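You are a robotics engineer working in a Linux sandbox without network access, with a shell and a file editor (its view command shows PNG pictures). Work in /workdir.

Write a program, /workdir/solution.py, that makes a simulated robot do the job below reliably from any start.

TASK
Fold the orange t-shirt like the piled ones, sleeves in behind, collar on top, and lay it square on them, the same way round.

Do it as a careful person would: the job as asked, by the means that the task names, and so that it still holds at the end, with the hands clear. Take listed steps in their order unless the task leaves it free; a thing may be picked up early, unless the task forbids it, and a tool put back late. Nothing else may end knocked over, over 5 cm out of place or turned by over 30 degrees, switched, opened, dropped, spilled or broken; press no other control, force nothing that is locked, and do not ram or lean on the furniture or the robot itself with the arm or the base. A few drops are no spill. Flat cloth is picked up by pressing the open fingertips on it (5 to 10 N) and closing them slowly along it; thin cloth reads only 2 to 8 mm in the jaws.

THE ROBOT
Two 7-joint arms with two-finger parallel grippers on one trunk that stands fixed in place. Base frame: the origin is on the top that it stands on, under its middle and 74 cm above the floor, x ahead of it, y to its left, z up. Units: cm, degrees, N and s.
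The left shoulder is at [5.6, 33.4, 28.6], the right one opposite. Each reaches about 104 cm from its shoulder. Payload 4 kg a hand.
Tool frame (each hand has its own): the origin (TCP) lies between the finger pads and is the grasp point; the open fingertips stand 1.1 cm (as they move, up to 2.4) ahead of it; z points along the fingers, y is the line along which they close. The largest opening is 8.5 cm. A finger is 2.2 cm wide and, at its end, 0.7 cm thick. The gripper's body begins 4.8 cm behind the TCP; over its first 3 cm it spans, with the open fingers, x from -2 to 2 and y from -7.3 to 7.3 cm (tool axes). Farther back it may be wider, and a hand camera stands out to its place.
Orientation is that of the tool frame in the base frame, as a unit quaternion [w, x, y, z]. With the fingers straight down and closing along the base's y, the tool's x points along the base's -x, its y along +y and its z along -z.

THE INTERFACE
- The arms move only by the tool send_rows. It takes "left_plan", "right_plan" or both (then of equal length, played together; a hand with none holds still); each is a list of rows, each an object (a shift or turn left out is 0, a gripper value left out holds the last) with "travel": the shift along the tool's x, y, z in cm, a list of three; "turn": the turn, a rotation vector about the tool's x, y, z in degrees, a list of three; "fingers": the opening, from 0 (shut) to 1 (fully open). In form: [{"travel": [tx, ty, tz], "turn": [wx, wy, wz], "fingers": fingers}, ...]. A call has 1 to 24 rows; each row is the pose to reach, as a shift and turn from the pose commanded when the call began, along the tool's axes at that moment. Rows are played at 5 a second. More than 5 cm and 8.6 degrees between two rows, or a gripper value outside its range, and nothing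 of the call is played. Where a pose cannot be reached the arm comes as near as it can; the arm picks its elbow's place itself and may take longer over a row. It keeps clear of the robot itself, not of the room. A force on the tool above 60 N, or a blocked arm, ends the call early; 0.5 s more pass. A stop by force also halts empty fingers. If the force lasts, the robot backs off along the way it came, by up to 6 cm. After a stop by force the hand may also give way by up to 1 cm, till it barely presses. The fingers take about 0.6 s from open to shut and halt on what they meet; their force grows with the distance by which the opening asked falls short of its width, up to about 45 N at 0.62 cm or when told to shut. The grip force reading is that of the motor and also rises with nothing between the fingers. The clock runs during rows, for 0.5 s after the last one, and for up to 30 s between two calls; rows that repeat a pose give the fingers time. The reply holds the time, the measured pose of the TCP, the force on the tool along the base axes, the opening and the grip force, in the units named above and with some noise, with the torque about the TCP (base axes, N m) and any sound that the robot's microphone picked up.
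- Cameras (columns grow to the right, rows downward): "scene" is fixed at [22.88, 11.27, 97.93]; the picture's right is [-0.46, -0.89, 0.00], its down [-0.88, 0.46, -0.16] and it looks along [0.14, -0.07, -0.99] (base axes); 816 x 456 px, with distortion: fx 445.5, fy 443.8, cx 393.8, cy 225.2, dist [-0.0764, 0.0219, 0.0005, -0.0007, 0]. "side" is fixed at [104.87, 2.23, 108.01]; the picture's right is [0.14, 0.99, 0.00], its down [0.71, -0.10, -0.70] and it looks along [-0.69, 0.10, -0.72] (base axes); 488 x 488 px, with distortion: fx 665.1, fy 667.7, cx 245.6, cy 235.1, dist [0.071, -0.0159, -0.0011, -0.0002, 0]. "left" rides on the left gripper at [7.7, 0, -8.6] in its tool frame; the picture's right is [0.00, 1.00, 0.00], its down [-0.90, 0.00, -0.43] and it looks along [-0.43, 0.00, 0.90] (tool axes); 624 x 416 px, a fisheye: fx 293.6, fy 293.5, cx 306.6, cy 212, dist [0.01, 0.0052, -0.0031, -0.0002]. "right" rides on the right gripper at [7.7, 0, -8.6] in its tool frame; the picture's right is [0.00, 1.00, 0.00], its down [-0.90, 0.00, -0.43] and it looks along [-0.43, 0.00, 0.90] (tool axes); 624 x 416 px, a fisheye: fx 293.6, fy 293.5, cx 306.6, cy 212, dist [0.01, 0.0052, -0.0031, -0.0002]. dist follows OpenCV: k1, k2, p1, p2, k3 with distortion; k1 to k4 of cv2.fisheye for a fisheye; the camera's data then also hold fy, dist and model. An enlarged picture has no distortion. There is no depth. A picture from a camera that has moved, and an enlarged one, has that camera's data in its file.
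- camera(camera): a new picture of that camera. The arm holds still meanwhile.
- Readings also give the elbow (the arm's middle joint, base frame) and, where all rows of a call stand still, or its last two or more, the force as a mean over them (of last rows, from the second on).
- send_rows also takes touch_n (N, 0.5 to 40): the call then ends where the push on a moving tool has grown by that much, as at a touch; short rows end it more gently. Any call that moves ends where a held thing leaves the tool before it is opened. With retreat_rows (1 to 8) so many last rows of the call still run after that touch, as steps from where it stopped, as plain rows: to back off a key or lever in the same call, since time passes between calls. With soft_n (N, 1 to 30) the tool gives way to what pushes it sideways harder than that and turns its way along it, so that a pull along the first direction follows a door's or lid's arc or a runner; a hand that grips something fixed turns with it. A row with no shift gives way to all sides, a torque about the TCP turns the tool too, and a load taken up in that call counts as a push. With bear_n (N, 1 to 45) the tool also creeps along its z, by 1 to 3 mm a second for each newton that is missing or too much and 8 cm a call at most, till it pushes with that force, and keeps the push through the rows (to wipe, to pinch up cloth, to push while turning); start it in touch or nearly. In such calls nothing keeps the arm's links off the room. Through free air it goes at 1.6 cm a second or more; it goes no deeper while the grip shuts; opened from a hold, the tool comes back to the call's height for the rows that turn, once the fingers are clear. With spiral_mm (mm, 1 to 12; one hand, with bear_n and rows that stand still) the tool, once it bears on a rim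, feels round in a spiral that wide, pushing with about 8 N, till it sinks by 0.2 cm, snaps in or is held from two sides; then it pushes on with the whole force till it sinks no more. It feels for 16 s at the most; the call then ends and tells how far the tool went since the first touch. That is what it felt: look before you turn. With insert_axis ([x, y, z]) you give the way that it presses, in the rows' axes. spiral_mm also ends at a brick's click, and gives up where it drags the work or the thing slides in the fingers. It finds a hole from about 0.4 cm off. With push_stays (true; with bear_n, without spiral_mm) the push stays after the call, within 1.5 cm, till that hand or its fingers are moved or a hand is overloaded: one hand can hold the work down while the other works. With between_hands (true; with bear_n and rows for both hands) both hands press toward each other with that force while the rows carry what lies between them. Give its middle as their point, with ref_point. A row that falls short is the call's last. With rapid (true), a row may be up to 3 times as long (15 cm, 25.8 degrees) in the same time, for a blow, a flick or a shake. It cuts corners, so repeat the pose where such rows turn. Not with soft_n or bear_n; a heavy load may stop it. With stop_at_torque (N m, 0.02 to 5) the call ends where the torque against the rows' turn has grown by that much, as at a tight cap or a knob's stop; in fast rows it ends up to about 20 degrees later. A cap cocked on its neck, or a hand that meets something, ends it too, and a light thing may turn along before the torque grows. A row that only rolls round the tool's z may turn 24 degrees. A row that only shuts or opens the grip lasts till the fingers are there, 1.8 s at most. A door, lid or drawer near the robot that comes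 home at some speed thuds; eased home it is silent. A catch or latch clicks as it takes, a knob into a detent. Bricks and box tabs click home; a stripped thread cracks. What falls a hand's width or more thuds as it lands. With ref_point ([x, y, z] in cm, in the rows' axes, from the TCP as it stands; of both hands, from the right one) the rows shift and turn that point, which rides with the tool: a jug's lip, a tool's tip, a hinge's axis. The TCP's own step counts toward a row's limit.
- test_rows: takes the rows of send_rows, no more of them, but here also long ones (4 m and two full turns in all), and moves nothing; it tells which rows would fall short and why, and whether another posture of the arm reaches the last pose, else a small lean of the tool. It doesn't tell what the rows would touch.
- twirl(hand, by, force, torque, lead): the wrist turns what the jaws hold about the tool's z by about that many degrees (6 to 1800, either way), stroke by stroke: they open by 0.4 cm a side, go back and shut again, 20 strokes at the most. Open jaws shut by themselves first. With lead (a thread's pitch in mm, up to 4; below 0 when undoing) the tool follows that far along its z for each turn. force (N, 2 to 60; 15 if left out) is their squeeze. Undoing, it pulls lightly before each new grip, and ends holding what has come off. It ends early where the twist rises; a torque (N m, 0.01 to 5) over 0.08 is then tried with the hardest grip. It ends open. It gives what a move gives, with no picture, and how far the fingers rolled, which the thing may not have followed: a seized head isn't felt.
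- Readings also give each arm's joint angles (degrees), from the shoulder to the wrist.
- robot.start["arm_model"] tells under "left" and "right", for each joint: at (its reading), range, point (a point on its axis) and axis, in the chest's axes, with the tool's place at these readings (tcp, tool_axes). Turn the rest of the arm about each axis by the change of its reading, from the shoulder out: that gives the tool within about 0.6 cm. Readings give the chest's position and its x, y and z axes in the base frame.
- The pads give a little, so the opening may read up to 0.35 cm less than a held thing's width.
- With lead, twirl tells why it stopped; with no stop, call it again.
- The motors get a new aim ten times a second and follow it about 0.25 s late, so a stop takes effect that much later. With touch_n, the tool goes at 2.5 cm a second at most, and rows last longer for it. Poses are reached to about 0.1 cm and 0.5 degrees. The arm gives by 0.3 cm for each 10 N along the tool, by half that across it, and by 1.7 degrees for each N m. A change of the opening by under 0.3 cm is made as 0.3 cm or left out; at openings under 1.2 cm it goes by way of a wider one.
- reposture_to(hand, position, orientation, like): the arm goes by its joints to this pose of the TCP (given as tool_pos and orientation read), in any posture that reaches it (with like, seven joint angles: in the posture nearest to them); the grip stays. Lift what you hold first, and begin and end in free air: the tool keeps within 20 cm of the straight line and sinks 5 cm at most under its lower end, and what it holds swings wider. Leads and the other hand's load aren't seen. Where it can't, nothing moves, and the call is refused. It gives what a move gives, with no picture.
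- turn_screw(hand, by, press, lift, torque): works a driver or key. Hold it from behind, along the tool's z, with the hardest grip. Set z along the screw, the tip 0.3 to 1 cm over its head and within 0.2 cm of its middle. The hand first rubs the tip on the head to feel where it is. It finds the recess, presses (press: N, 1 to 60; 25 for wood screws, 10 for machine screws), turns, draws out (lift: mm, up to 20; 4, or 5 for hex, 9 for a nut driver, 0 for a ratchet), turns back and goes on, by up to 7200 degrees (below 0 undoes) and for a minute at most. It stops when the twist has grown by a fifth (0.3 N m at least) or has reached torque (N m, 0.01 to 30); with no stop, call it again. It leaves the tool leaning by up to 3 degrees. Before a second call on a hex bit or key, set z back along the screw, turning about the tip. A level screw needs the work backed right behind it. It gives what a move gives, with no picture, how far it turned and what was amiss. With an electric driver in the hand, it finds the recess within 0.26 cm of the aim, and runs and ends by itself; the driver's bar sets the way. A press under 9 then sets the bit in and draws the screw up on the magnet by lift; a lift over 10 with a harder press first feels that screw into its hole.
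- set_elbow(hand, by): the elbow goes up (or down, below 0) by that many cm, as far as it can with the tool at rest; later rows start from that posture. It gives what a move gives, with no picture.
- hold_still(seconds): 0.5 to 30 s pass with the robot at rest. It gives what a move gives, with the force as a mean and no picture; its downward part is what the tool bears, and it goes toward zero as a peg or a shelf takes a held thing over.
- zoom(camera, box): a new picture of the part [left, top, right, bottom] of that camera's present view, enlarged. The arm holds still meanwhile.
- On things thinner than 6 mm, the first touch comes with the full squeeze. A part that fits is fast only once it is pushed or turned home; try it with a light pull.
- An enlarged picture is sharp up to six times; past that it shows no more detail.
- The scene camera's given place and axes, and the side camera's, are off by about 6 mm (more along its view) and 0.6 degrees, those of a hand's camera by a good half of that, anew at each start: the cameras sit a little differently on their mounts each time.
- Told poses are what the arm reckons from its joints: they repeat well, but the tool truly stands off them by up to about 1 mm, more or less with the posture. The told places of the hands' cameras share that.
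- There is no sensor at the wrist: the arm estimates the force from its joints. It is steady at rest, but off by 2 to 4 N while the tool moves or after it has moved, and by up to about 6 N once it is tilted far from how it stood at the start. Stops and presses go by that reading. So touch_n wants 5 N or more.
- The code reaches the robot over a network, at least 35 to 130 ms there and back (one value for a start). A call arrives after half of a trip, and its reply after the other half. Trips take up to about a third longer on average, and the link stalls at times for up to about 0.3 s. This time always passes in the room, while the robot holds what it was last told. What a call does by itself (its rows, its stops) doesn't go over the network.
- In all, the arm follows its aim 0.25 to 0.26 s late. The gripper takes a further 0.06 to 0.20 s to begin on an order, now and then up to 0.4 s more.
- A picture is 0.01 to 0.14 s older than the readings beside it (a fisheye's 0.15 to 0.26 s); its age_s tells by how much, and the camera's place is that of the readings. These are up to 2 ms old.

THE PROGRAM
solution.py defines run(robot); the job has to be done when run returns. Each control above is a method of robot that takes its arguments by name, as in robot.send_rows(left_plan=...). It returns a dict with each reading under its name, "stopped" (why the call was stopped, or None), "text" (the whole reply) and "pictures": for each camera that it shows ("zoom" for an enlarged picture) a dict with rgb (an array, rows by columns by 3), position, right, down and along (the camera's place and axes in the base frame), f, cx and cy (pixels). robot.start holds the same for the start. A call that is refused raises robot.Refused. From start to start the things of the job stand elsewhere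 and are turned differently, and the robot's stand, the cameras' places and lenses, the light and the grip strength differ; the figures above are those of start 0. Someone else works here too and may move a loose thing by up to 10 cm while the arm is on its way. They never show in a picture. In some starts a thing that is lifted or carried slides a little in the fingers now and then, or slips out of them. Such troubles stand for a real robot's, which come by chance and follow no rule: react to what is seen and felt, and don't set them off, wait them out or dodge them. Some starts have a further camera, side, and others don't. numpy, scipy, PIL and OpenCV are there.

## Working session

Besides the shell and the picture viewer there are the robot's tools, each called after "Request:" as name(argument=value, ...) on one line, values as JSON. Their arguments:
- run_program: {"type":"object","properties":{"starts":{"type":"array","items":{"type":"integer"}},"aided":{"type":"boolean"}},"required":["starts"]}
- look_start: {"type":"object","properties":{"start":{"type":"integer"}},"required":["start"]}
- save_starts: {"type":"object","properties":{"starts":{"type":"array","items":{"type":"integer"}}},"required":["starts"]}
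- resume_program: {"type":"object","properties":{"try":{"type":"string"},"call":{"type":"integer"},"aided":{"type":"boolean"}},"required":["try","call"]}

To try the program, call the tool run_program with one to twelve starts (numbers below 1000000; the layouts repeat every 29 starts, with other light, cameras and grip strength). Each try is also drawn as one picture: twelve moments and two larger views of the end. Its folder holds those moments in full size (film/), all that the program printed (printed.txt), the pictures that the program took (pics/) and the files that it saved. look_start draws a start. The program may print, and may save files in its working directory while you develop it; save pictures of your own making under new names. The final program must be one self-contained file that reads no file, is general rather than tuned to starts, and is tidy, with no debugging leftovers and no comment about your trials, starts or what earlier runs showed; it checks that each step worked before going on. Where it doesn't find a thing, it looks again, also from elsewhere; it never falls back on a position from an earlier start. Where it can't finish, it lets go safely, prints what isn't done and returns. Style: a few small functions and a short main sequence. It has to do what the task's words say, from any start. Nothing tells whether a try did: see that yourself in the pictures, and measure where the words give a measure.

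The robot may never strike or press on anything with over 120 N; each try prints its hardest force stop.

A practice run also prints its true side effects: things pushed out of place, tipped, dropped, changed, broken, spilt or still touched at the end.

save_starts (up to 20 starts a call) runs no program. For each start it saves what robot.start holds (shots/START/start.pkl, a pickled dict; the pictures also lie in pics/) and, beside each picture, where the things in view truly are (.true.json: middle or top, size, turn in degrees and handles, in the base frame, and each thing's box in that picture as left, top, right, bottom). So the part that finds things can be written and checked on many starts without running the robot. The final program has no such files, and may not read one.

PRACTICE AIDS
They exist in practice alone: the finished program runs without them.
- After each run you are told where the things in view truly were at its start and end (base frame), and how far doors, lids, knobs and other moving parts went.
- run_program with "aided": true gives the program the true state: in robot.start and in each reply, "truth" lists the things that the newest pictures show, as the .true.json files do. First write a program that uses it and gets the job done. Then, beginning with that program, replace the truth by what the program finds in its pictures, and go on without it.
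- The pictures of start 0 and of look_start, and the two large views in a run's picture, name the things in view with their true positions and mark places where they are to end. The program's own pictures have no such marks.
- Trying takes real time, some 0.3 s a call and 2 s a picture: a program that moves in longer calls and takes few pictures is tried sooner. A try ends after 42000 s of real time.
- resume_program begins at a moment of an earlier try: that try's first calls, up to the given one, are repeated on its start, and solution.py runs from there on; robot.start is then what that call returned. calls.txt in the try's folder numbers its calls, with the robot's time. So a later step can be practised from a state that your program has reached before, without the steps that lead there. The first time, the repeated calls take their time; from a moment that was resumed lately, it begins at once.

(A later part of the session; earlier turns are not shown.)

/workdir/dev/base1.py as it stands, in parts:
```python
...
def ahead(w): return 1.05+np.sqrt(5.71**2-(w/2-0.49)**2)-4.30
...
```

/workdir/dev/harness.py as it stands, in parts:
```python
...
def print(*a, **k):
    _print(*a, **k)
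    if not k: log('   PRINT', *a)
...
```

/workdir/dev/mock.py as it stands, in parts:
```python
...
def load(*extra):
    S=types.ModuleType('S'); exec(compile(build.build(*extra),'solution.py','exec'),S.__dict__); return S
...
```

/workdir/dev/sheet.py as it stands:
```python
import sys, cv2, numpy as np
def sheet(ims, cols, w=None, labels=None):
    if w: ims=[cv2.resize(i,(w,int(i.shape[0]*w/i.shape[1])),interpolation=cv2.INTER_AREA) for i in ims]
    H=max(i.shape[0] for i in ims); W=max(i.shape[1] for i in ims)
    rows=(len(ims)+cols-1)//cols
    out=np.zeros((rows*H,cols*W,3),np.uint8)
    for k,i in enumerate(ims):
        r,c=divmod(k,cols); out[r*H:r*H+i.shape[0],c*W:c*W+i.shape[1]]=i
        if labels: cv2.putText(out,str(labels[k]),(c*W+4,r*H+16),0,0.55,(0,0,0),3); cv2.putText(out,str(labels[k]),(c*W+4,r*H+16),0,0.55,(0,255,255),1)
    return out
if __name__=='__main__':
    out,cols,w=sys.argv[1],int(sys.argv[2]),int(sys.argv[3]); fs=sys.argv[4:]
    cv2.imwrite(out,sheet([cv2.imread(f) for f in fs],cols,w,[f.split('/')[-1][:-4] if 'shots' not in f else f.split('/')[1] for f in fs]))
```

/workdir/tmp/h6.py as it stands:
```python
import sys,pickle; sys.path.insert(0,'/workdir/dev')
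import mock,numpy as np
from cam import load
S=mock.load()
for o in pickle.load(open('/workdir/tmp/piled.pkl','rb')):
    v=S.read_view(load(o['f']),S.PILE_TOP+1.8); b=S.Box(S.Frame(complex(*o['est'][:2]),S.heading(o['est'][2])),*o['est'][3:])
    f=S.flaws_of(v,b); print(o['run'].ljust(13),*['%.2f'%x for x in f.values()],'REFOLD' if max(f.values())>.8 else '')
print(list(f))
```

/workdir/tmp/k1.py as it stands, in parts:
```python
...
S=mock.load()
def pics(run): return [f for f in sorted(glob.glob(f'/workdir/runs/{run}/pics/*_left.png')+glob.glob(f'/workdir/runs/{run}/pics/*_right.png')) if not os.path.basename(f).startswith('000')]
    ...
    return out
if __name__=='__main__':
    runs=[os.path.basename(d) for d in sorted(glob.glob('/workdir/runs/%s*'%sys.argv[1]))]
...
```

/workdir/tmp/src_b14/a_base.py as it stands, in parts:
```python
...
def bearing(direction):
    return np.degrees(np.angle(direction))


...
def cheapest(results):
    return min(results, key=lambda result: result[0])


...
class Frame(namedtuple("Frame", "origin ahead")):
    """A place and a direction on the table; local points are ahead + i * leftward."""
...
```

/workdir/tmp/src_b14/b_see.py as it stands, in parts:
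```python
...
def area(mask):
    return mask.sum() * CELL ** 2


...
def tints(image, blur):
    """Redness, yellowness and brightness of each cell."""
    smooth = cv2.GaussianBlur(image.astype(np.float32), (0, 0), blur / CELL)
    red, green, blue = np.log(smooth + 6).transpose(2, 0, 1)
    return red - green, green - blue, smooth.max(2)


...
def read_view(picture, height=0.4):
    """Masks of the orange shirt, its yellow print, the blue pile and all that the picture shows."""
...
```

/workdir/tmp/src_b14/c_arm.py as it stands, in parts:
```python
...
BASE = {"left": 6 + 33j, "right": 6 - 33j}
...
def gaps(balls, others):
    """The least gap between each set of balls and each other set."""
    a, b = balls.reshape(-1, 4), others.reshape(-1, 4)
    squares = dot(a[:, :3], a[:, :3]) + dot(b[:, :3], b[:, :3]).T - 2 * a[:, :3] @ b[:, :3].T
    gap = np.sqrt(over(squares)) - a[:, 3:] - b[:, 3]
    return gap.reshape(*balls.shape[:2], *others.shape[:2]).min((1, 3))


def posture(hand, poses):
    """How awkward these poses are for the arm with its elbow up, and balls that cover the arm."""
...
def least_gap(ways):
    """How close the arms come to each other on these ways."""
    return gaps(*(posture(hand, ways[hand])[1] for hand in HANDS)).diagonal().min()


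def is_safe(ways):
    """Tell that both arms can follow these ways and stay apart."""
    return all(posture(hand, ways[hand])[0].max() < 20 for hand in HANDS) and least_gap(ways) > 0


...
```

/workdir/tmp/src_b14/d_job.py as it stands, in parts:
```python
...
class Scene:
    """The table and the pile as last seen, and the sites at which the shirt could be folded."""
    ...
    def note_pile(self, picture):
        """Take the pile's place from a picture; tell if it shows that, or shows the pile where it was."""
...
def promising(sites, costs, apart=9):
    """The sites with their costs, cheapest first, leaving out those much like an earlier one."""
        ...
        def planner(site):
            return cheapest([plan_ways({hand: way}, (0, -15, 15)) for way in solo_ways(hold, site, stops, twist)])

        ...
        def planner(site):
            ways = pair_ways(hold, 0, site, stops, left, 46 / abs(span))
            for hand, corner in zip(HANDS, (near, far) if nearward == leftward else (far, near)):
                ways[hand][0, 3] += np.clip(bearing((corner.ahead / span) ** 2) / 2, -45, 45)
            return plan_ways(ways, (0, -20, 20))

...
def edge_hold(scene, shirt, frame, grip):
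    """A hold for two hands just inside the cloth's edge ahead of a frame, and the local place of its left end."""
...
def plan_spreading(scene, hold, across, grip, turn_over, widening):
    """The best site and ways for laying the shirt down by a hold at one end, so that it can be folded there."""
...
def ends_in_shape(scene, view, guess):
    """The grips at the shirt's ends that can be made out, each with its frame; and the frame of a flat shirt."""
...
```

```bash
cd /workdir && python3 dev/brief.py 026_start635 026_start611 | cut -c1-330
```

```text
== 026_start635

11 t42 [1.74 1.73 1.96 1.21 1.26 1.19] draw_out r(23,-8,2)3.01 
13 t46 [] draw_out r(23,-8,0)0.43 ->r(25,-58) 
27 t71 [] open_out l(24,-20,2)3.01 r(24,-58,2)3.01 
30 t77 [] open_out l(25,-20,1)0.28 r(24,-58,0)0.53 taut47 <taut 37.7 -> 45.5 of 52.0> ->l(15,-7) r(7,-52) <lift H  t98> 
46 t106 [0.53 0.53 1.37 0.51 1.23 1.24] spread l(43,-28,2)3.56 r(32,-52,2)3.53 
49 t111 [] spread l(42,-27,0)0.28 r(30,-52,0)0.28 
    54 spread/hang_and_lay/carry !! None ['left hand out of reach, approached as far as the arm can: row 7 (row 7: the arm would meet the other arm; short by 1.3 cm and 2.0 degrees)']
 
    56 spread/hang_and_lay/carry !! None ['left hand out of reach, approached as far as the arm can: row 1 (row 1: the arm would meet the other arm; short by 1.0 cm and 2.0 degrees)']
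 <Setback: a hand was held up> ->l(28,-29) 
68 t148 [1.76 1.77 1.99 1.62 1.63 1.64] draw_out r(33,-25,2)2.94 
70 t151 [] draw_out r(33,-24,1)0.68 ->r(25,-57) 
86 t183 [] open_out l(30,-25,2)3.04 r(25,-57,2)3.01 
89 t188 [] open_out l(30,-25,1)0.53 r(25,-57,0)0.68 taut35 <taut 32.1 -> 34.4 of 52.0> ->l(12,-18) r(7,-52) <lift S  t212> 
106 t220 [1.78 1.25 1.50 0.55 0.74 0.59] spread l(13,-15,2)3.56 r(31,-26,2)3.47 
109 t225 [] spread l(12,-16,0)0.4 r(30,-26,0)0.53 ->l(40,-50) r(20,-50) <lift H  t258> 
128 t265 [0.72 0.69 1.21 0.35] spread l(21,-12,2)3.56 r(43,-12,2)3.56 
131 t270 [] spread l(22,-14,0)0.56 r(43,-13,0)0.47 taut27 
    137 spread/spread/hang_taut !! None ['left hand out of reach, approached as far as the arm can: row 1 (row 1: the arm would meet the other arm; short by 0.4 cm and 0.0 degrees)']
 <taut 21.5 -> 25.6 of 27.6> 
    139 spread/spread/carry !! None ['left hand out of reach, approached as far as the arm can: row 8 (row 8: the arm would meet the other arm; short by 3.1 cm and 3.0 degrees)']
 
    141 spread/spread/carry !! None ['left hand out of reach, approached as far as the arm can: row 2 (row 2: the arm would meet the other arm; short by 2.1 cm and 2.0 degrees)']
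 <Setback: a hand was held up> ->l(28,-29) 
153 t311 [1.89 1.78 2.00 1.52 1.67 1.70] draw_out r(27,-25,2)3.01 
155 t315 [] draw_out r(27,-24,1)0.4 ->r(25,-58) 
169 t341 [] open_out l(26,-25,2)3.01 r(23,-60,2)3.01 
172 t346 [] open_out l(26,-25,1)0.37 r(23,-60,0)0.37 taut39 <taut 35.1 -> 37.8 of 52.0> ->l(13,-15) r(7,-52) <lift H over t365> 
187 t372 [1.81 1.31 1.68 0.61 1.21 1.23] spread l(14,-13,2)3.53 r(33,-32,2)3.47 
190 t377 [] spread l(14,-14,0)0.53 r(32,-32,0)0.37 ->l(42,-7) r(18,-3) <lift S  t401> 
205 t409 [0.71 0.70 1.26 0.57 0.92 1.24] spread l(32,-11,2)3.47 r(44,-24,2)3.56 
208 t414 [] spread l(32,-10,0)0.25 r(43,-24,0)0.56 ->l(40,-43) r(24,-46) <lift H  t443> 
224 t451 [1.47 0.94 1.30 0.50 0.97 1.21] spread l(15,-14,2)3.53 r(35,-7,2)3.53 
227 t456 [] spread l(15,-16,0)0.19 r(35,-7,0)0.28 taut24 <taut 21.6 -> 23.1 of 27.6> ->l(46,-42) r(26,-54) <lift S  t485> <wall>
== 026_start611

11 t44 [1.74 1.72 1.96 0.86 1.26 1.15] draw_out r(22,-4,2)3.05 
13 t48 [] draw_out r(22,-4,0)0.41 ->r(35,-48) 
27 t75 [] open_out l(29,-10,2)3.07 r(34,-47,2)3.0 
30 t80 [] open_out l(29,-10,1)0.43 r(34,-47,0)0.41 taut42 <taut 37.8 -> 41.2 of 52.0> ->l(14,-10) r(7,-51) <lift H  t101> 
45 t110 [0.64 0.60 1.34 0.53 1.23 1.26] spread l(43,-25,2)3.53 r(35,-50,2)3.55 
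48 t115 [] spread l(41,-24,0)0.29 r(33,-50,0)0.41 ->l(24,-0) r(50,-5) 
64 t144 [0.63 0.63 0.84 0.12 RTT 0.76 0.14] tuck l(45,-8,2)3.53 r(37,-43,2)3.48 
67 t150 [] tuck l(45,-8,0)0.41 r(37,-43,0)0.36 ->l(47,-8) r(39,-43) 
81 t172 [0.75 0.13] tuck l(30,-4,2)3.53 r(23,-41,2)3.48 
84 t178 [] tuck l(30,-4,0)0.31 r(23,-41,1)0.31 ->l(29,-4) r(22,-41) <box (33.7,-24.3) -102.0 43.4 x 18.9> 
99 t203 [0.79 0.11] pile_up l(29,-22,2)6.05 r(40,-24,3)6.05 
102 t209 [] pile_up l(29,-22,0)0.72 r(40,-24,1)0.6 ->l(35,20) r(38,10) <flaws {edges: 0.42, size: 0.34, sticks: 0.57, smooth: 0.41, square: 0.65, front: 0.38, collar: 0.29, pile: 0.0}> <hem_first 1> <Folding again: it is not square> <box (26.0,11.5) -161.1 23.5 x 18.7> <lift N  t230> 
119 t238 [0.17] spread l(17,14,6)3.55 r(18,3,7)3.53 
122 t244 [] spread l(18,14,5)0.41 r(20,3,5)0.31 ->l(29,-44) r(41,-44) <lift S  t261> 
135 t269 [1.40 1.03 1.38 0.25] spread l(45,-35,2)3.48 r(26,-44,2)3.53 
138 t274 [] spread l(45,-34,1)0.31 r(26,-43,1)0.41 ->l(45,-40) r(24,-40) <lift H  t296> 
152 t303 [0.34 0.34 0.78 0.17 RFF] spread l(25,-1,2)3.53 r(48,-3,2)3.55 
155 t308 [] spread l(25,-2,0)0.41 r(48,-4,0)0.36 taut27 <taut 23.6 -> 25.7 of 27.6> ->l(25,-0) r(50,-5) 
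173 t341 [0.57 0.57 0.90 0.16 RTT 0.80 0.18] tuck l(46,-8,2)3.55 r(37,-44,2)3.55 
176 t346 [] tuck l(46,-8,0)0.41 r(37,-44,0)0.41 ->l(48,-9) r(39,-44) 
190 t369 [0.85 0.13] tuck l(32,-4,2)3.48 r(24,-41,3)3.48 
193 t375 [] tuck l(32,-4,0)0.36 r(24,-41,1)0.41 ->l(31,-4) r(23,-41) <box (34.5,-24.7) -103.3 44.1 x 18.7> 
209 t400 [0.95 0.18] pile_up l(30,-23,2)6.05 r(40,-25,2)6.05 
212 t406 [] pile_up l(30,-23,1)0.72 r(41,-25,1)0.72 ->l(36,20) r(38,9) <flaws {edges: 0.19, size: 0.2, sticks: 0.4, smooth: 0.32, square: 0.55, front: 0.26, collar: 0.06, pile: 0.0}> <hem_first -1> <Folding again: it is not square> <box (25.8,12.1) -167.0 22.9 x 18.3> <lift N  t431> 
231 t439 [0.12] spread l(17,15,6)3.53 r(19,4,7)3.55 
234 t444 [] spread l(18,16,5)0.31 r(20,5,5)0.29 ->l(21,-39) r(33,-43) <lift S  t461> 
247 t469 [1.58 1.27 1.39 0.30] spread l(20,-37,2)3.53 r(39,-39,2)3.48 
250 t475 [] spread l(19,-36,1)0.41 r(40,-37,0)0.29 ->l(16,-39) r(36,-46) <lift H  t496> 
264 t504 [0.58 0.58 0.71 0.17 RFF] spread l(28,-0,2)3.53 r(48,-8,2)3.48 
267 t510 [] spread l(28,-2,0)0.31 r(48,-9,0)0.43 taut25 <taut 21.6 -> 23.7 of 27.6> ->l(25,-0) r(49,-4) <lift H  t534> <Setback: the shirt has been moved> <lift H  t544> <Setback: the shirt has been moved> <lift S  t553> 
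    289 pinch/hover_over/travel !! None ["left hand out of reach, approached as far as the arm can: row 18 (row 18: the arm would meet the robot's body; short by 1.3 cm and 1.0 degrees)"]
 
292 t562 [0.99 0.61 0.99 0.17 RFT 1.00 0.60 1.00 0.15 RFT 1.00 0.62 1.01 0.51 0.96 0.85] spread l(14,-23,5)3.53 r(37,-31,2)3.48 
    292 spread/pinch/press_and_close !! None ["left hand out of reach, approached as far as the arm can: row 3 (row 3: the arm would meet the robot's body; short by 3.0 cm and 0.0 degrees)"]
 
293 t563 [] spread l(14,-23,4)3.53 
    293 spread/pinch/press_and_close !! None ["left hand out of reach, approached as far as the arm can: row 1 (row 1: the arm would meet the robot's body; short by 1.4 cm and 0.0 degrees)"]
 
295 t567 [] spread l(14,-22,3)0.0 r(38,-30,0)0.29 
297 t570 [] spread l(15,-22,2)5.04 
299 t573 [] spread l(16,-21,0)0.48 <wall>
```

```bash
cd /workdir && for r in 635 611 612 616 626 609 610 614 617 618 624 632; do echo -n "$r: "; grep -a "folding min\|PRINT lift\|   site" runs/026_start$r/log.txt | python3 -c "
import sys
o=[];on=False
for l in sys.stdin:
    w=l.split()
    if w[0]=='folding': o.append('MIN'+w[2])
    elif w[0]=='PRINT': o.append('| '+w[2]); on=2
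    elif on: o.append(w[1]); on-=1
print(' '.join(o))"; done; grep -a -A6 "PRINT lift H  t98" runs/026_start635/log.txt | cut -c1-300; grep -a "^5[0-4] " runs/026_start635/log.txt | cut -c1-300; cat dev/mock.py | sed -n 27,45p | cut -c1-250
```

```text
635: MIN66.9 | H 118.1 250.4 | S 95.5 143.7 | H 113.5 143.2 | H 155.0 134.9 | S 89.7 133.0 | H 132.9 138.9 | S 120.0 95.6
611: MIN19.1 | H 38.1 101.2 | N 65.4 39.1 | S 37.5 50.5 | H 39.6 69.4 | N 69.5 38.0 | S 43.3 39.2 | H 43.6 59.9 | H 42.3 65.7 | H 42.4 66.1 | S 51.1 33.0
612: MIN8.9 | H 21.2 55.4 | N 96.0 30.3 | S 25.7 19.9 | H 26.2 26.3 | S 22.5 19.2 | H 42.3 29.3 | H 23.0 51.4 | S 39.4 20.1 | H 34.7 63.7 | H 58.0 35.6
616: MIN16.1 | H 26.7 63.4 | N 45.2 40.0 | S 25.6 31.5 | H 71.0 50.5 | S 25.0 32.2 | H 59.6 45.7 | N 56.0 38.8 | S 41.2 32.0 | H 32.5 62.8 | S 30.9 32.1 | H 63.5 55.8
626: MIN21.8 | H 44.0 79.0 | N 64.8 48.6 | H 41.9 63.1 | S 34.4 46.0 | H 88.1 66.0 | H 89.7 67.6 | S 32.6 51.8 MIN18.9 | N 59.2 58.4
609: MIN18.4 | H 43.4 114.8 | H 58.0 117.9 | S 45.0 40.4 | N 96.0 52.9 | S 53.6 48.1 | H 59.5 90.1 | S 36.0 43.2 | N 99.1 55.8 | S 67.1 46.8
610: MIN8.8 | H 21.9 65.0 | H 39.7 37.8 | N 62.7 35.6 | S 38.4 32.5 | H 29.8 62.6 | N 67.3 35.0 | H 24.8 34.1
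614: MIN12.6 | H 22.7 58.5 | N 47.3 26.7 | S 39.5 26.9 | H 22.3 35.2 | N 45.7 29.7 | H 28.2 32.0
617: MIN11.8 | H 42.4 66.2 | N 86.4 41.3 | S 22.0 24.0 | H 53.2 43.3 | S 27.0 28.4 | N 65.9 43.2 | H 42.0 46.7 | H 31.1 65.3 | H 63.0 42.2
618: MIN17.0 | H 44.4 61.1 | H 46.7 41.7 | S 21.1 74.4 | S 20.5 71.5 | S 55.4 35.0 | H 37.6 33.9 | N 28.6 52.2 | S 29.7 46.5 | H 70.6 26.3
624: MIN27.3 | H 68.4 127.8 | H 66.3 85.9 | N 108.6 49.6 | H 94.6 87.9 | H 71.5 84.6 | N 106.0 50.1
632: MIN37.6 | H 73.1 126.4 | S 107.1 58.0 | N 128.0 69.2 | S 138.5 78.7 | H 69.6 115.5 | S 110.5 68.8 | N 125.6 72.2 | H 74.2 115.0
   PRINT lift H  t98
   site 118.1 (29.3,-8.9) 80
   site 250.4 (34.6,-43.9) -60
43 t104.2 w2020 pinch/hover_over/travel  | l [43.1,-27.7,12.1,-115.3,-5.4,-11.2] F[1,-2,0] w3.56 ff0 q[47,62,-24,38,11,75,56] | r [31.8,-51.8,12.2,-115.3,6.4,12.9] F[2,1,-1] w3.53 ff0 q[-53,19,-4,120,-16,48,-54]
44 t104.2 w2024 spread/pinch/hover_over left
45 t104.2 w2028 spread/pinch/hover_over right
46 t105.7 w2063 spread/pinch/press_and_close  | l [43.1,-27.8,2.2,-115.2,-5.4,-11.6] F[-0,-2,1] w3.56 ff0 q[46,67,-23,46,12,62,56] | r [31.6,-52,2.3,-115.3,5.9,12.6] F[-1,1,0] w3.53 ff0 q[-56,33,-8,125,-18,28,-50]
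50 t114.4 w2306 hang_and_lay/hang/carry  | l [22.2,-27,46.6,-80,-0.3,-35.1] F[2,-1,0] w0.28 ff3 q[53,20,-25,62,-1,66,6] | r [26.5,-53.7,46.4,-80.4,10.2,0.1] F[1,0,-2] w0.25 ff3 q[-49,-7,5,80,-8,100,-28]
51 t118.1 w2402 hang_and_lay/hang/carry  | l [8.4,-50.1,44.1,-10.4,-34.1,-58.7] F[2,-2,3] w0.28 ff3 q[60,45,-30,54,-39,39,-42] | r [34.8,-54.7,44.2,-10.1,19.1,-10.8] F[0,0,-3] w0.25 ff3 q[-40,-10,1,91,-4,78,31]
52 t118.1 w2406 spread/hang_and_lay/hang scene
53 t118.1 w2409 spread/hang_and_lay/hang side
54 t120.2 w2463 spread/hang_and_lay/carry  | l [10.7,-37.4,29.7,-9.7,-41.5,-27.2] F[1,-3,4] w0.28 ff3 q[56,50,-23,52,-33,71,-52] | r [37.2,-41.1,28.7,-10.1,9.6,-0.3] F[-0,0,-1] w0.25 ff3 q[-32,-4,-13,111,-4,64,10] !! None ['left hand out of reach, approached as far as the arm can: row 7 (row 7: the 
    return best[1:]
class Out(BaseException): pass
class Mock:
    class Refused(Exception): pass
    def __init__(s,S,i,k,layers,begin):
        s.S=S; s.start=pickle.load(open(f'/workdir/shots/{i%29}/start.pkl','rb')); s.st={a:v for a,v in s.start.items() if a!='pictures'}
        tr=json.load(open(f'/workdir/shots/{i%29}/pics/000_scene.true.json'))['things']; b=[t for t in tr if 'blue' in t['name']][0]
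        s.top,s.foreign=pickle.load(open('/workdir/tmp/tables.pkl','rb'))[STAND[i%29]]; S.find_table=lambda p:(s.top,s.foreign); S.from_above=s.above
        s.w=w=Bench(layers=layers,**k); w.pile=(complex(*b['centre'][:2]),heading(b['yaw']+90)); s.pile=S.Frame(*w.pile); w.top=rect(S,s.top); w.wall=73 if STAND[i%29]=='C' else None
        s.stand=STAND[i%29]; s.wa=np.degrees(np.angle(w.top[1]))%90+90
        o=tr[0]; ctr=complex(*o['centre'][:2]); tip=complex(*o['own_corners'][3][:2]); c=w.c
        c.x[:]=heap(k,i%4); z=c.x[:,0]+1j*c.x[:,1]; z-=z.mean(); s1=complex(*w.at(-15+22j)[:2])-complex(*c.x[:,:2].mean(0)); c.x[:,:2]=xy((z-s1)*S.unit(tip-ctr)/S.unit(s1)+tip+2*S.unit(tip-ctr))
        if begin=='flat':
            sc=S.Scene([]); sc.place_pile(S.Box(s.pile,22,18)); T=sc.folding[0]; j=sc.folding[1].argmin(); c.flat(T.origin[j,0],T.ahead[j,0],True)
        c.x[:,2]+=4.2*np.array([w.ground(p)>0 for p in c.x]); w.wait(1)
        s.arm={h:Arm(m) for h,m in s.start['arm_model'].items()}; s.q={h:np.radians(s.st[h+'_joint angles']) for h in HANDS}
        s.film=[]; s.worst={}; s.cpu=0; s.notes=[]; s.n=0; s.clock=time.process_time()
    def R(s,h): return Rot.from_quat(np.roll(s.st[h+'_orientation'],-1))
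    def begin(s):
```

View /workdir/tmp/a.png

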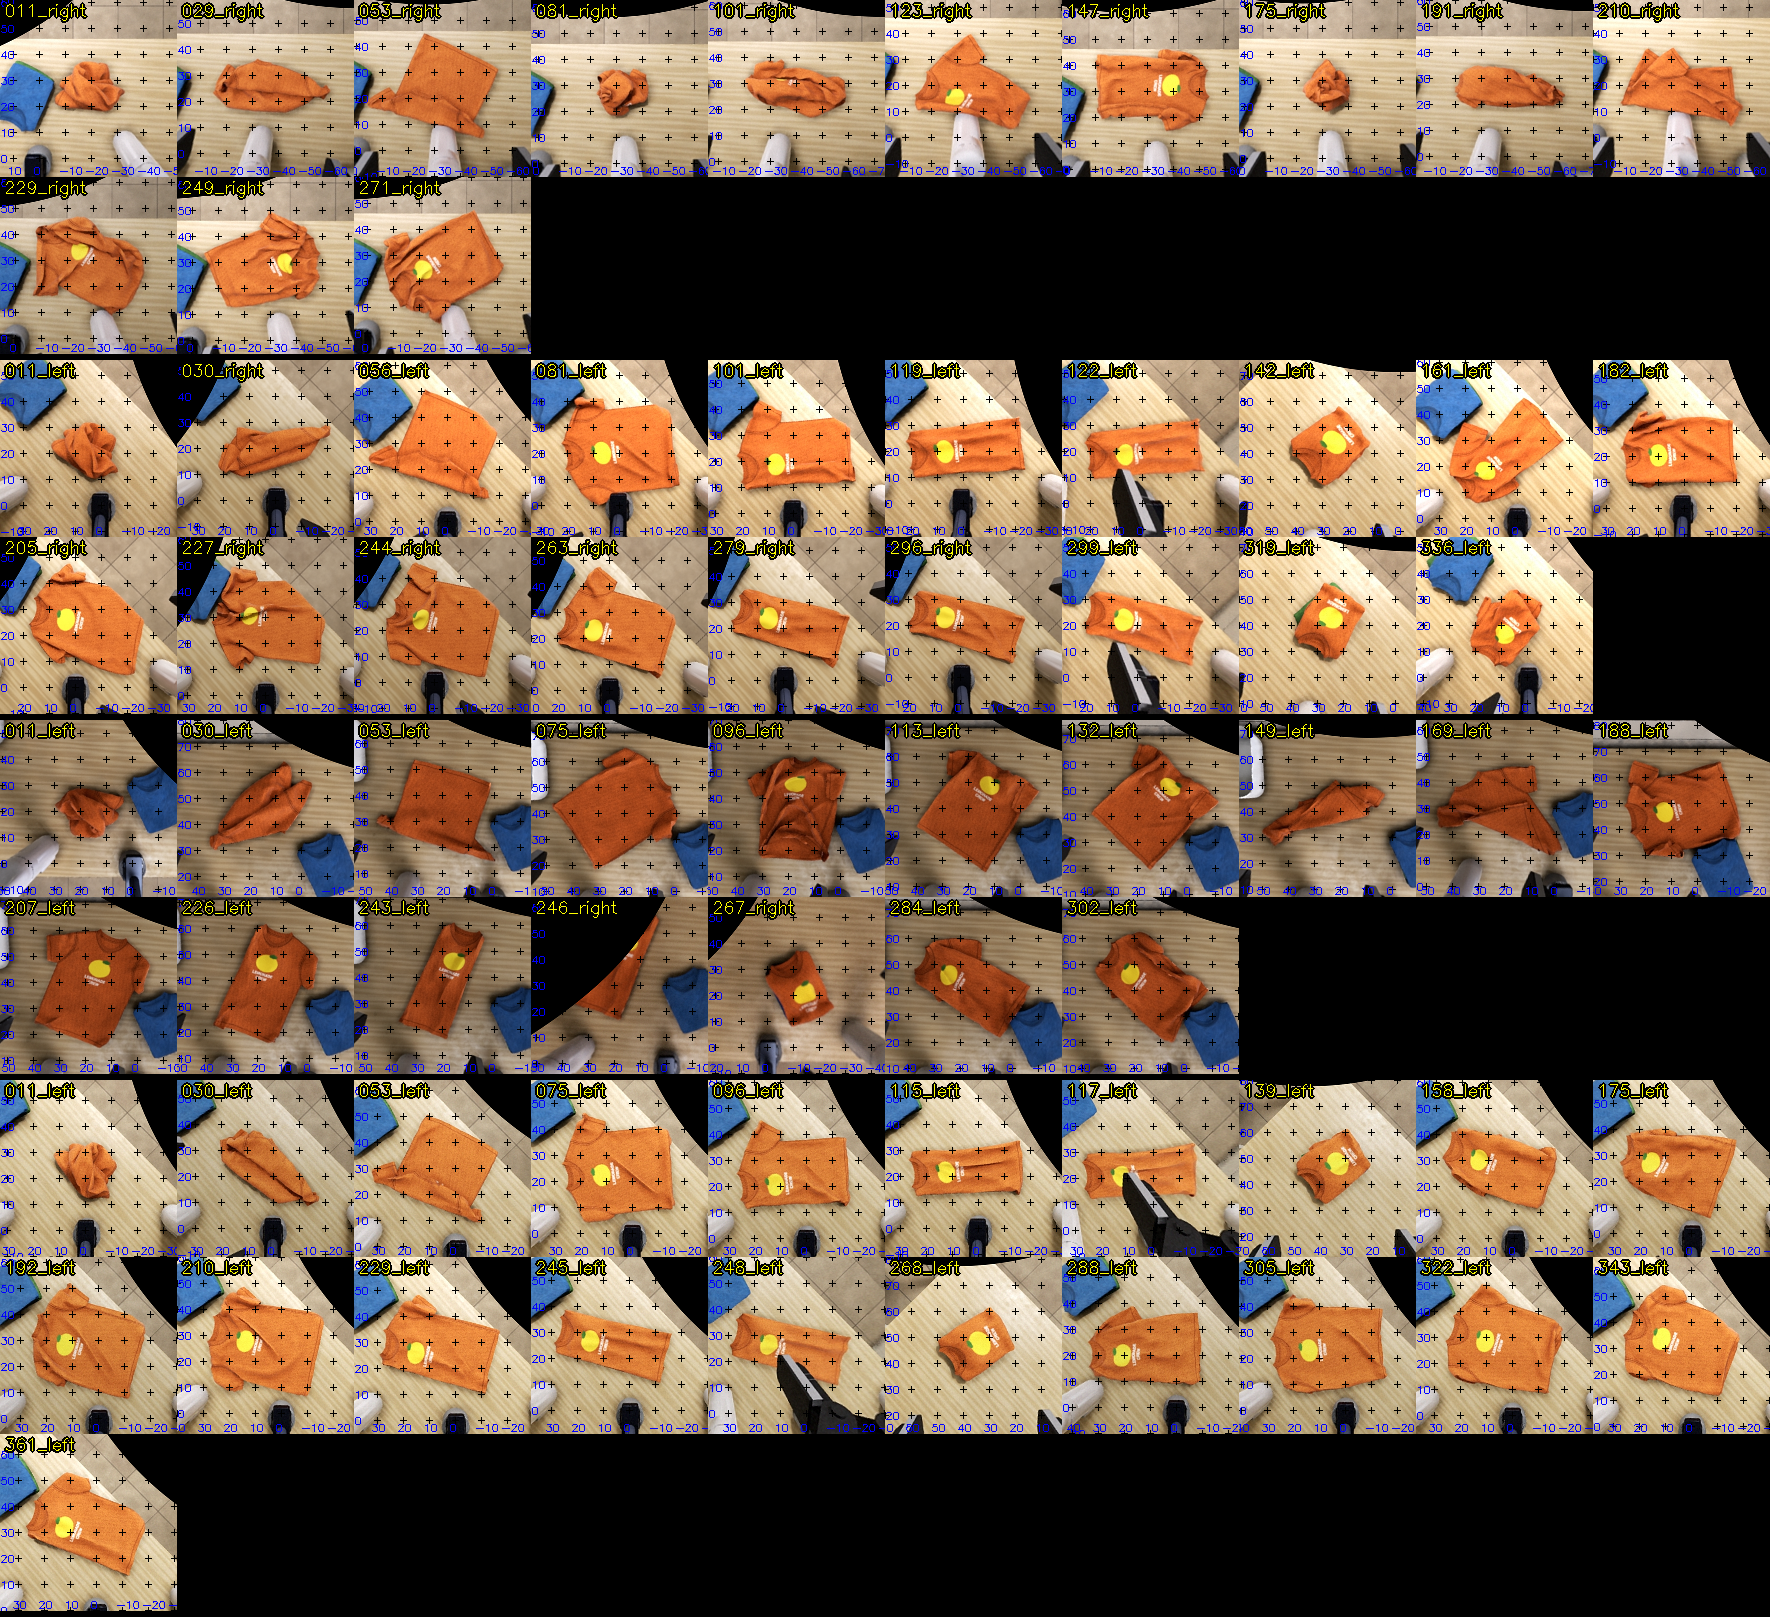

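```bash
cd /workdir && python3 dev/brief.py 026_start618 | cut -c1-260 | sed -n 1,22p; grep -a "by_print" runs/026_start618/log.txt | head -8; grep -a "   pile" runs/026_start635/log.txt; python3 tmp/f10.py 026 | tail -30 | cut -c1-200
```

```text
== 026_start618

11 t44 [1.90 1.72 1.96 0.46 1.30 1.20] draw_out r(24,5,2)3.0 
13 t48 [] draw_out r(24,6,0)0.52 ->r(32,32) 
28 t78 [] open_out l(33,34,2)3.0 r(53,1,2)3.0 
31 t84 [] open_out l(33,34,1)0.68 r(53,1,0)0.48 taut43 <taut 38.7 -> 42.3 of 52.0> ->l(30,46) r(16,6) <lift H  t102> 
46 t111 [0.44 0.43 1.30 0.55 1.21 1.23] spread l(52,29,2)3.52 r(44,5,2)3.52 
49 t116 [] spread l(51,30,0)0.64 r(43,5,0)0.28 ->l(20,33) r(42,47) <lift H over t145> 
64 t155 [0.32 0.31 0.38 0.17 RFT] spread l(20,30,3)3.56 r(42,45,3)3.52 
67 t160 [] spread l(21,30,1)0.32 r(43,45,1)0.2 ->l(17,31) r(17,4) <lift S  t184> 
82 t193 [1.15 1.13 1.28 0.27] spread l(52,27,2)3.48 r(50,2,2)3.56 
85 t198 [] spread l(50,27,0)0.36 r(49,3,0)0.72 ->l(64,17) r(51,-5) <lift S  t214> 
98 t223 [0.48 0.47 1.20 0.63 1.18 1.25] spread l(61,19,2)3.56 r(49,-3,2)3.48 
101 t229 [] spread l(60,20,0)0.4 r(48,-2,0)0.6 ->l(66,11) r(50,-8) 
114 t254 [0.36 0.36 1.27 0.70 1.22 1.24] draw_out l(46,-9,2)2.96 
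116 t258 [] draw_out l(46,-9,0)0.44 ->l(32,48) 
130 t283 [] open_out l(32,48,2)3.04 r(45,8,2)3.04 
133 t289 [] open_out l(32,48,0)0.4 r(45,8,0)0.36 taut48 <taut 42.1 -> 46.8 of 52.0> ->l(31,48) r(15,4) <lift S over t311> 
149 t320 [1.43 1.38 1.55 0.63 0.73 0.48] spread l(30,43,2)3.56 r(44,22,2)3.56 
152 t325 [] spread l(29,42,0)0.6 r(43,21,0)0.28 ->l(58,27) r(33,23) <lift H  t348> 
167 t357 [0.55 0.55 0.64 0.12 RFF] spread l(41,-15,2)3.52 r(65,-7,2)3.48 
170 t363 [] spread l(40,-14,0)0.44 r(64,-6,1)0.4 ->l(24,37) r(15,14) 
   by_print None
   by_print None
   by_print (59.0,17.3) 0
   by_print (60.7,5.1) -30
   by_print (61.4,-1.5) -42
   by_print None
   by_print (52.4,36.7) 63
   by_print (53.9,33.2) 57
   pile True (23.7,5.7) 154.1 21.5 x 18.0
0Traceback (most recent call last):
  File "/workdir/tmp/f10.py", line 22, in <module>
    cv2.imwrite('/workdir/tmp/a.png',sheet(ims,5,None,labs))
                                     ~~~~~^^^^^^^^^^^^^^^^^
  File "/workdir/dev/sheet.py", line 4, in sheet
    H=max(i.shape[0] for i in ims); W=max(i.shape[1] for i in ims)
ValueError: max() iterable argument is empty
```

```bash
cd /workdir && python3 tmp/k1.py 026 && python3 tmp/h6.py
```

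```text
026_start609  0.46 0.73 0.47 0.31 0.69 0.41 0.39 0.00 
026_start609  0.61 0.95 0.53 0.39 0.78 0.42 0.93 0.00 REFOLD
026_start610  0.48 0.61 0.72 0.47 0.74 0.36 0.00 0.00 
026_start610  0.23 0.44 0.32 0.31 0.42 0.39 0.10 0.00 
026_start611  0.42 0.34 0.57 0.41 0.65 0.38 0.29 0.00 
026_start611  0.19 0.20 0.40 0.32 0.55 0.26 0.06 0.00 
026_start612  0.32 0.37 0.44 0.29 0.54 0.26 0.15 0.00 
026_start614  0.35 0.44 0.35 0.25 0.45 0.40 0.26 0.00 
026_start614  0.28 0.29 0.48 0.23 0.52 0.30 0.05 0.00 
026_start614  0.32 0.46 0.42 0.21 0.56 0.33 0.48 0.00 
026_start616  0.90 0.77 0.36 0.30 0.58 0.31 0.29 0.00 REFOLD
026_start616  0.58 0.35 0.55 0.30 0.68 0.28 0.27 0.03 
026_start617  0.26 0.31 0.82 0.23 0.75 0.19 0.33 0.00 REFOLD
026_start617  0.31 0.49 0.24 0.20 0.47 0.34 0.11 0.00 
026_start618  0.87 0.80 0.95 0.43 0.74 0.35 0.24 0.00 REFOLD
026_start624  0.36 0.43 0.62 0.51 0.66 0.31 0.34 0.00 
026_start624  1.11 0.84 1.35 0.79 0.84 0.49 0.24 0.00 REFOLD
026_start624  0.66 0.44 0.70 0.45 0.70 0.53 0.42 0.00 
026_start624  0.55 0.36 0.45 0.69 0.57 0.26 0.19 0.00 
026_start626  0.43 0.54 0.61 0.28 0.67 0.24 0.43 0.00 
026_start626  0.50 0.39 1.45 0.21 0.88 0.25 0.27 0.00 REFOLD
026_start632  0.31 0.12 0.40 0.36 0.52 0.21 0.08 0.00 
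026_start632  0.33 0.06 0.32 0.63 0.52 0.39 0.01 0.00 
['its edges are off those of the pile', 'its size is not that of the others', 'something sticks out', 'it is not smooth', 'it is not square', 'its front and collar do not show on top', 'its collar is off the middle', 'the pile shows beside it']
```

View /workdir/tmp/a.png

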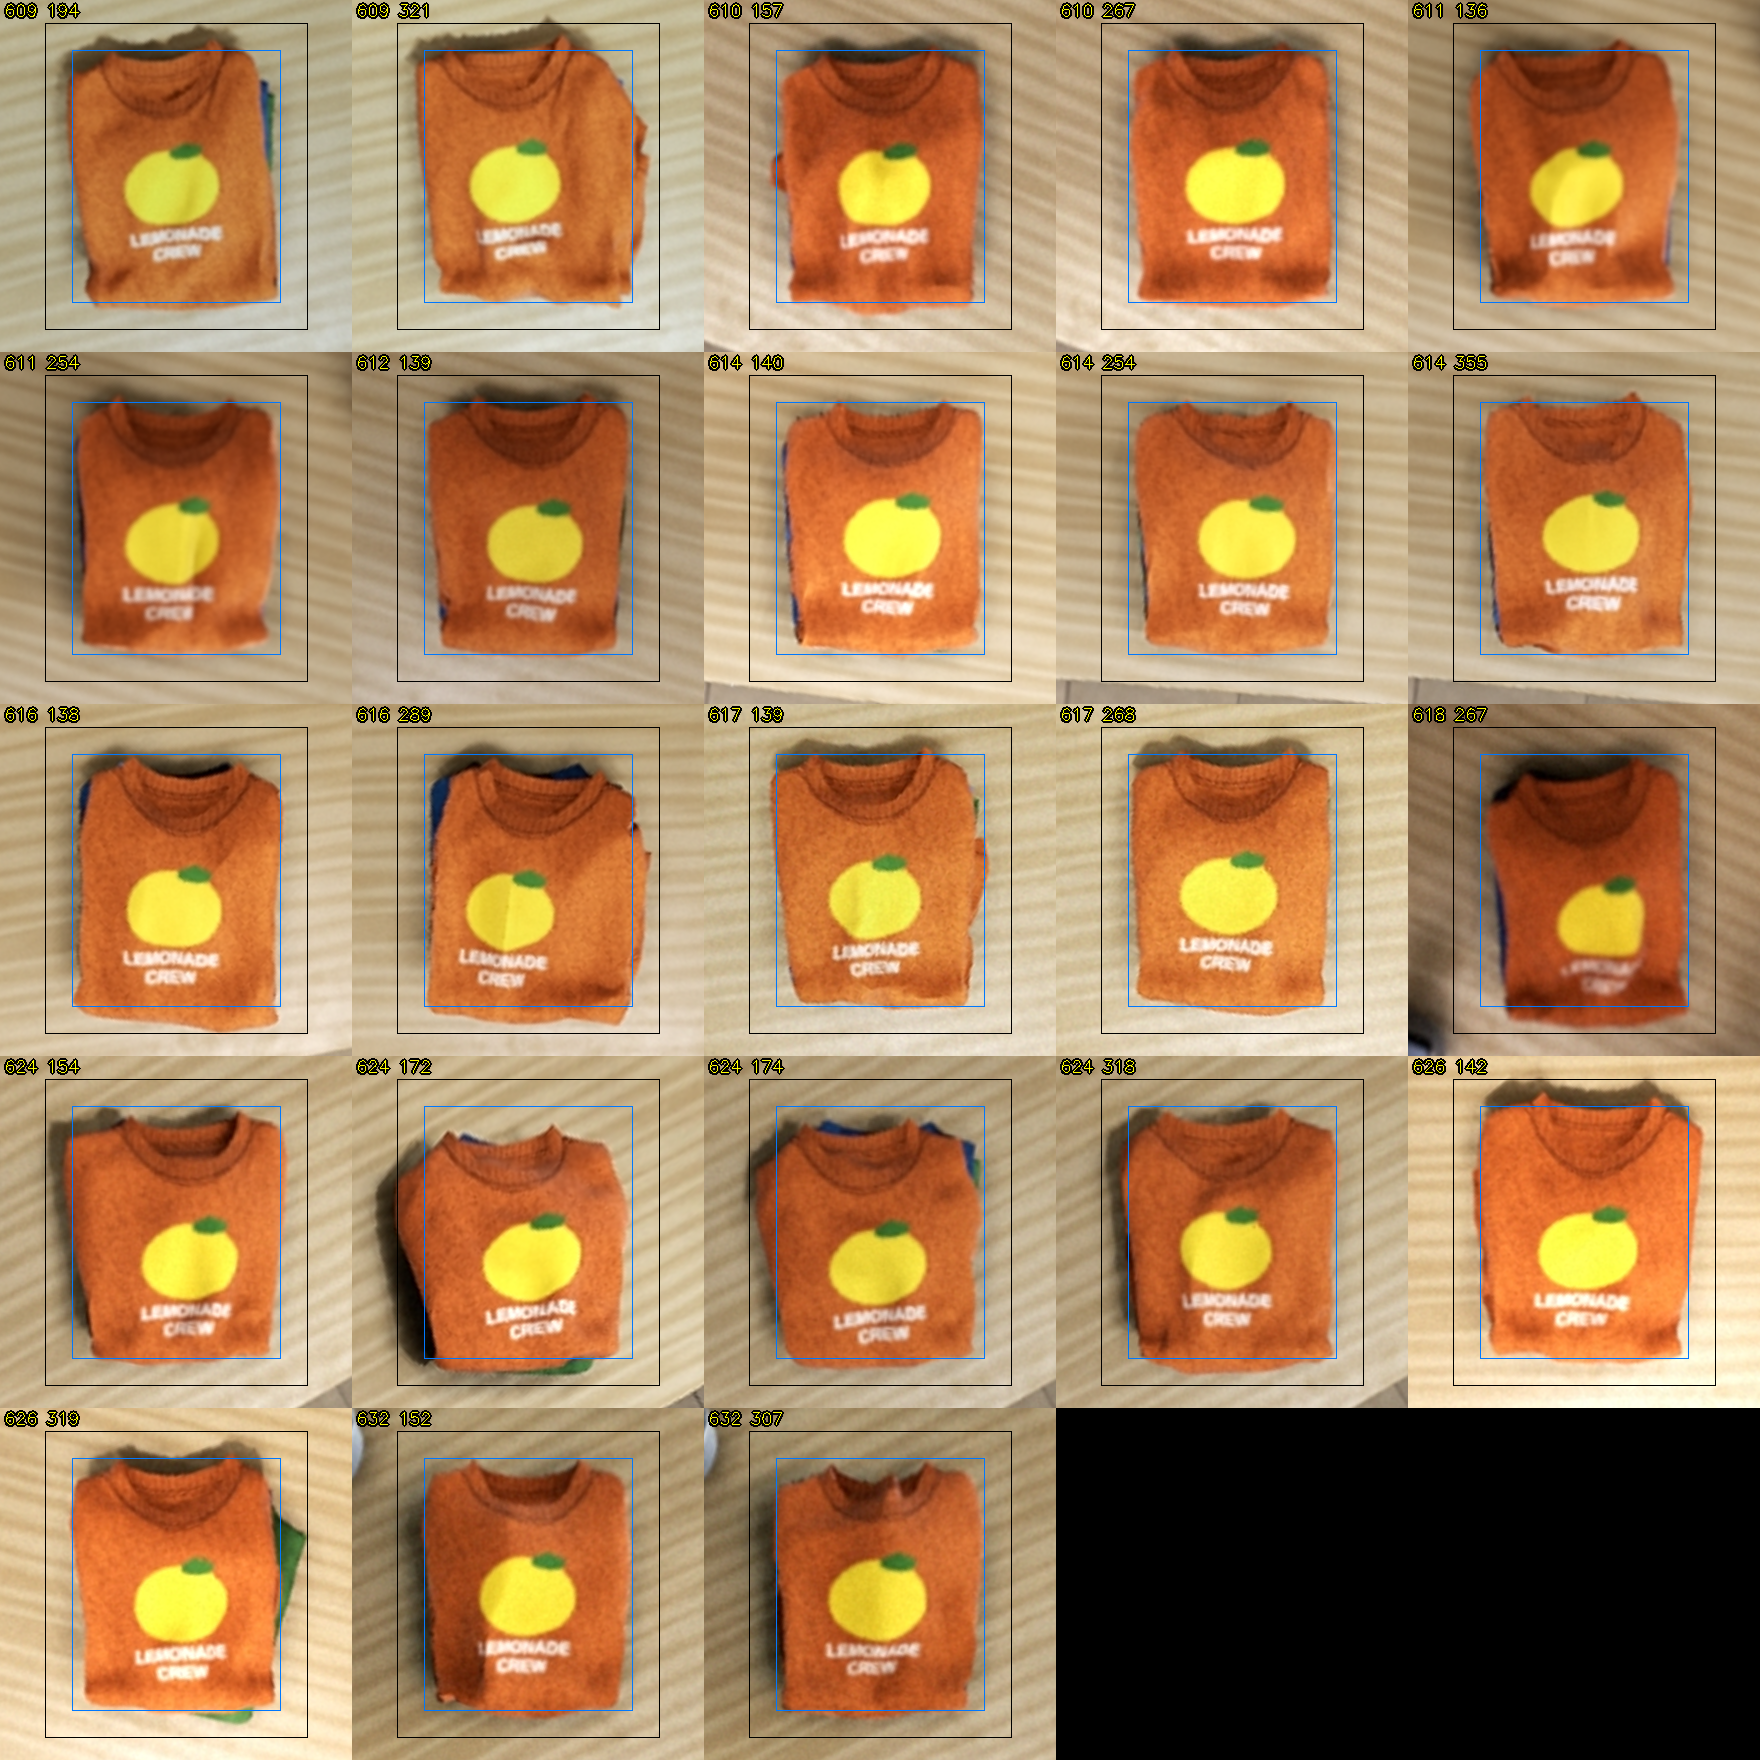

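```bash
cd /workdir && cat > tmp/r1.py <<'EOF'
"""replay the plans of all spreads of harness runs"""
import sys; sys.path.insert(0,'/workdir/dev'); sys.path.insert(0,'/workdir/tmp')
from k1 import *
def scene_of(run):
    F=pics(run); sc=S.Scene([load(f) for f in F[:2]]); sc.note_pile(load(F[2])); return sc
def dense(ways,n=4):
    t=np.arange(0,len(ways['left'])-1+1e-9,1/n); return {h:np.array([np.interp(t,np.arange(len(w)),c) for c in w.T]).T for h,w in ways.items()}
def near_base(ways):
    d=dense(ways); out=[]
    for h,o in(('left','right'),('right','left')):
        b=S.posture(h,d[h])[1][:,:10]; sh=np.array([[[S.BASE[o].real,S.BASE[o].imag,z,5] for z in(4,12,20,28)]]); out.append(S.gaps(b,sh).min())
    return min(out),S.least_gap(d)
if __name__=='__main__':
    run=sys.argv[1]; sc=scene_of(run); T,c=sc.folding
    for k in np.argsort(c)[:14]: print('  fold %.1f'%c[k],np.round(T.origin[k,0],0),round(S.bearing(T.ahead[k,0])))
    v=S.read_view(load(glob.glob(f'/workdir/runs/{run}/pics/{sys.argv[2]}_*.png')[0])); ends,flat=S.ends_in_shape(sc,v,S.Frame(30,1)); grip,fr=ends[0]
    hold,ac=S.edge_hold(sc,v.shirt,S.Frame(fr.origin,-fr.ahead),grip)
    def cs(sites,costs,planner,tries=4):
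        R=[]
        for g,site in S.itertools.islice(S.promising(sites,costs),14):
            c,w=planner(site); R.append((g+c,site,w)); print('%.1f + %.1f'%(g,c),np.round(site.origin),round(S.bearing(site.ahead)),'base %.1f gap %.1f'%near_base(w),S.is_safe(w))
        print(); return S.cheapest(R)
    S.choose_site=cs; S.plan_spreading(sc,hold,ac,grip,False,1)
EOF
python3 tmp/r1.py 026_start635 053; for r in 023_start548 024_start577; do grep -a "folding min\|   pile \|spread/carry" runs/$r/log.txt | head -4 | cut -c1-200; done; python3 - <<'EOF'
import sys; sys.path.insert(0,'/workdir/dev'); sys.path.insert(0,'/workdir/tmp')
from k1 import *
for f in ['026_start626/pics/319_left','026_start618/pics/267_right','025_start597/pics/184_left','026_start616/pics/138_left','026_start609/pics/194_left']:
    v=S.read_view(load('/workdir/runs/'+f+'.png'),6); r,y,b=S.tints(v.image,.2); bare=v.seen&(np.abs(r-.2)<.3); print(f,np.median(r[bare]).round(2),np.percentile(r[v.printed],[1,5,10,20,30,50,90]).round(2),S.area(v.printed))
EOF
```

```text
  fold 66.9 (20-52j) -120
  fold 68.7 (22-48j) -100
  fold 71.5 (25-52j) -110
  fold 71.5 (30-52j) -90
  fold 73.3 (15-50j) -120
  fold 73.9 (32-48j) -80
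  fold 74.3 (15-55j) -130
  fold 74.4 (15-10j) 120
  fold 80.3 (15-15j) 130
  fold 82.9 (10-52j) -140
  fold 84.3 (35-52j) -80
  fold 86.1 (28-48j) -90
  fold 87.6 (10-15j) 140
  fold 89.5 (38-48j) -80
79.4 + 36.9 (29-9j) 80 base -0.4 gap 2.2 True
82.7 + 57.9 (40-19j) 60 base 2.6 gap 1.5 True
91.1 + 28.5 (35-44j) -60 base 22.9 gap 1.6 True
145.5 + 62.2 (30-18j) 90 base 4.5 gap 2.0 True
150.2 + 1140.8 (30-19j) 60 base -4.5 gap -8.4 False
187.9 + 952.9 (35-27j) 50 base -0.5 gap -5.4 False
205.0 + 79.5 (28-52j) -70 base 15.2 gap 2.1 False
226.3 + 52.5 (18-16j) 120 base 0.2 gap 3.9 False
247.4 + 16.0 (35-44j) -90 base 22.9 gap 6.2 True
295.0 + 692.0 (20-23j) 90 base -4.3 gap -10.1 False
364.9 + 118.5 (18-46j) -100 base 11.9 gap 2.0 False
656.1 + 280.5 (12-48j) -130 base 6.7 gap 4.6 False
686.7 + 44.5 (26-56j) -100 base 7.2 gap 4.8 True
802.4 + 80.5 (9-15j) 150 base -1.1 gap -6.4 True

102.6 + 157.7 (29-9j) 80 base 9.9 gap -6.7 True
114.7 + 212.6 (40-19j) 60 base 10.5 gap -8.4 False
163.1 + 191.5 (30-18j) 90 base 10.4 gap -6.7 False
168.3 + 75.6 (35-44j) -60 base 0.8 gap 0.6 True
181.8 + 108.5 (18-16j) 120 base 10.7 gap -7.4 True
231.0 + 477.5 (30-19j) 60 base 7.6 gap -7.2 False
232.5 + 895.0 (35-27j) 50 base 3.8 gap -7.6 False
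263.8 + 17.8 (30-47j) -90 base 2.4 gap 3.4 True
314.6 + 444.4 (20-23j) 90 base 9.0 gap -6.7 False
372.8 + 203.5 (18-46j) -100 base -4.2 gap 1.1 False
491.6 + 132.0 (33-57j) -70 base -0.8 gap 0.3 False
645.7 + 90.9 (22-57j) -90 base -1.7 gap 1.8 False
656.5 + 176.1 (12-48j) -130 base -5.3 gap 1.1 False
788.4 + 135.6 (9-15j) 150 base 10.7 gap -7.4 True

   pile True (24.1,5.6) 153.4 21.7 x 18.1
   folding min 57.6
54 t114.9 w2628 spread_by_any/spread/carry  | l [16.9,-8.3,1,-0.1,0.1,-0.3] F[1,1,0] w0.32 ff5 q[81,39,8,110,-10,31,-66] | r [43.3,-8.5,0.9,-0.1,0,0] F[0,-0,2] w0.4 ff6 q[24,42,-14,106,17,35,-49]
   pile True (24.1,5.7) 154.0 21.7 x 18.2
   pile True (24.4,5.8) 154.1 21.9 x 18.2
   folding min 53.3
54 t115.2 w2399 spread_by_any/spread/carry  | l [16.6,-8.6,0.7,0.1,-0.1,-0.3] F[-0,0,-2] w0.28 ff4 q[81,39,8,110,-10,31,-66] | r [43.4,-8.4,0.9,-0.1,0.2,-0.1] F[0,-1,-0] w0.28 ff4 q[27,41,-10,106,12,3
   pile True (24.6,6.0) 155.5 21.8 x 18.1
026_start626/pics/319_left 0.13 [-0.44 -0.42 -0.28 -0.   -0.    0.    0.19] 55.125
026_start618/pics/267_right 0.15 [-0.33  0.02  0.14  0.15  0.16  0.17  0.32] 45.1875
025_start597/pics/184_left 0.08 [-0.38 -0.09 -0.   -0.   -0.    0.    0.14] 50.125
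026_start616/pics/138_left 0.1 [-0.42 -0.1   0.04  0.05  0.06  0.07  0.18] 49.3125
026_start609/pics/194_left 0.05 [-0.42 -0.1  -0.03 -0.01 -0.    0.02  0.2 ] 49.5
```

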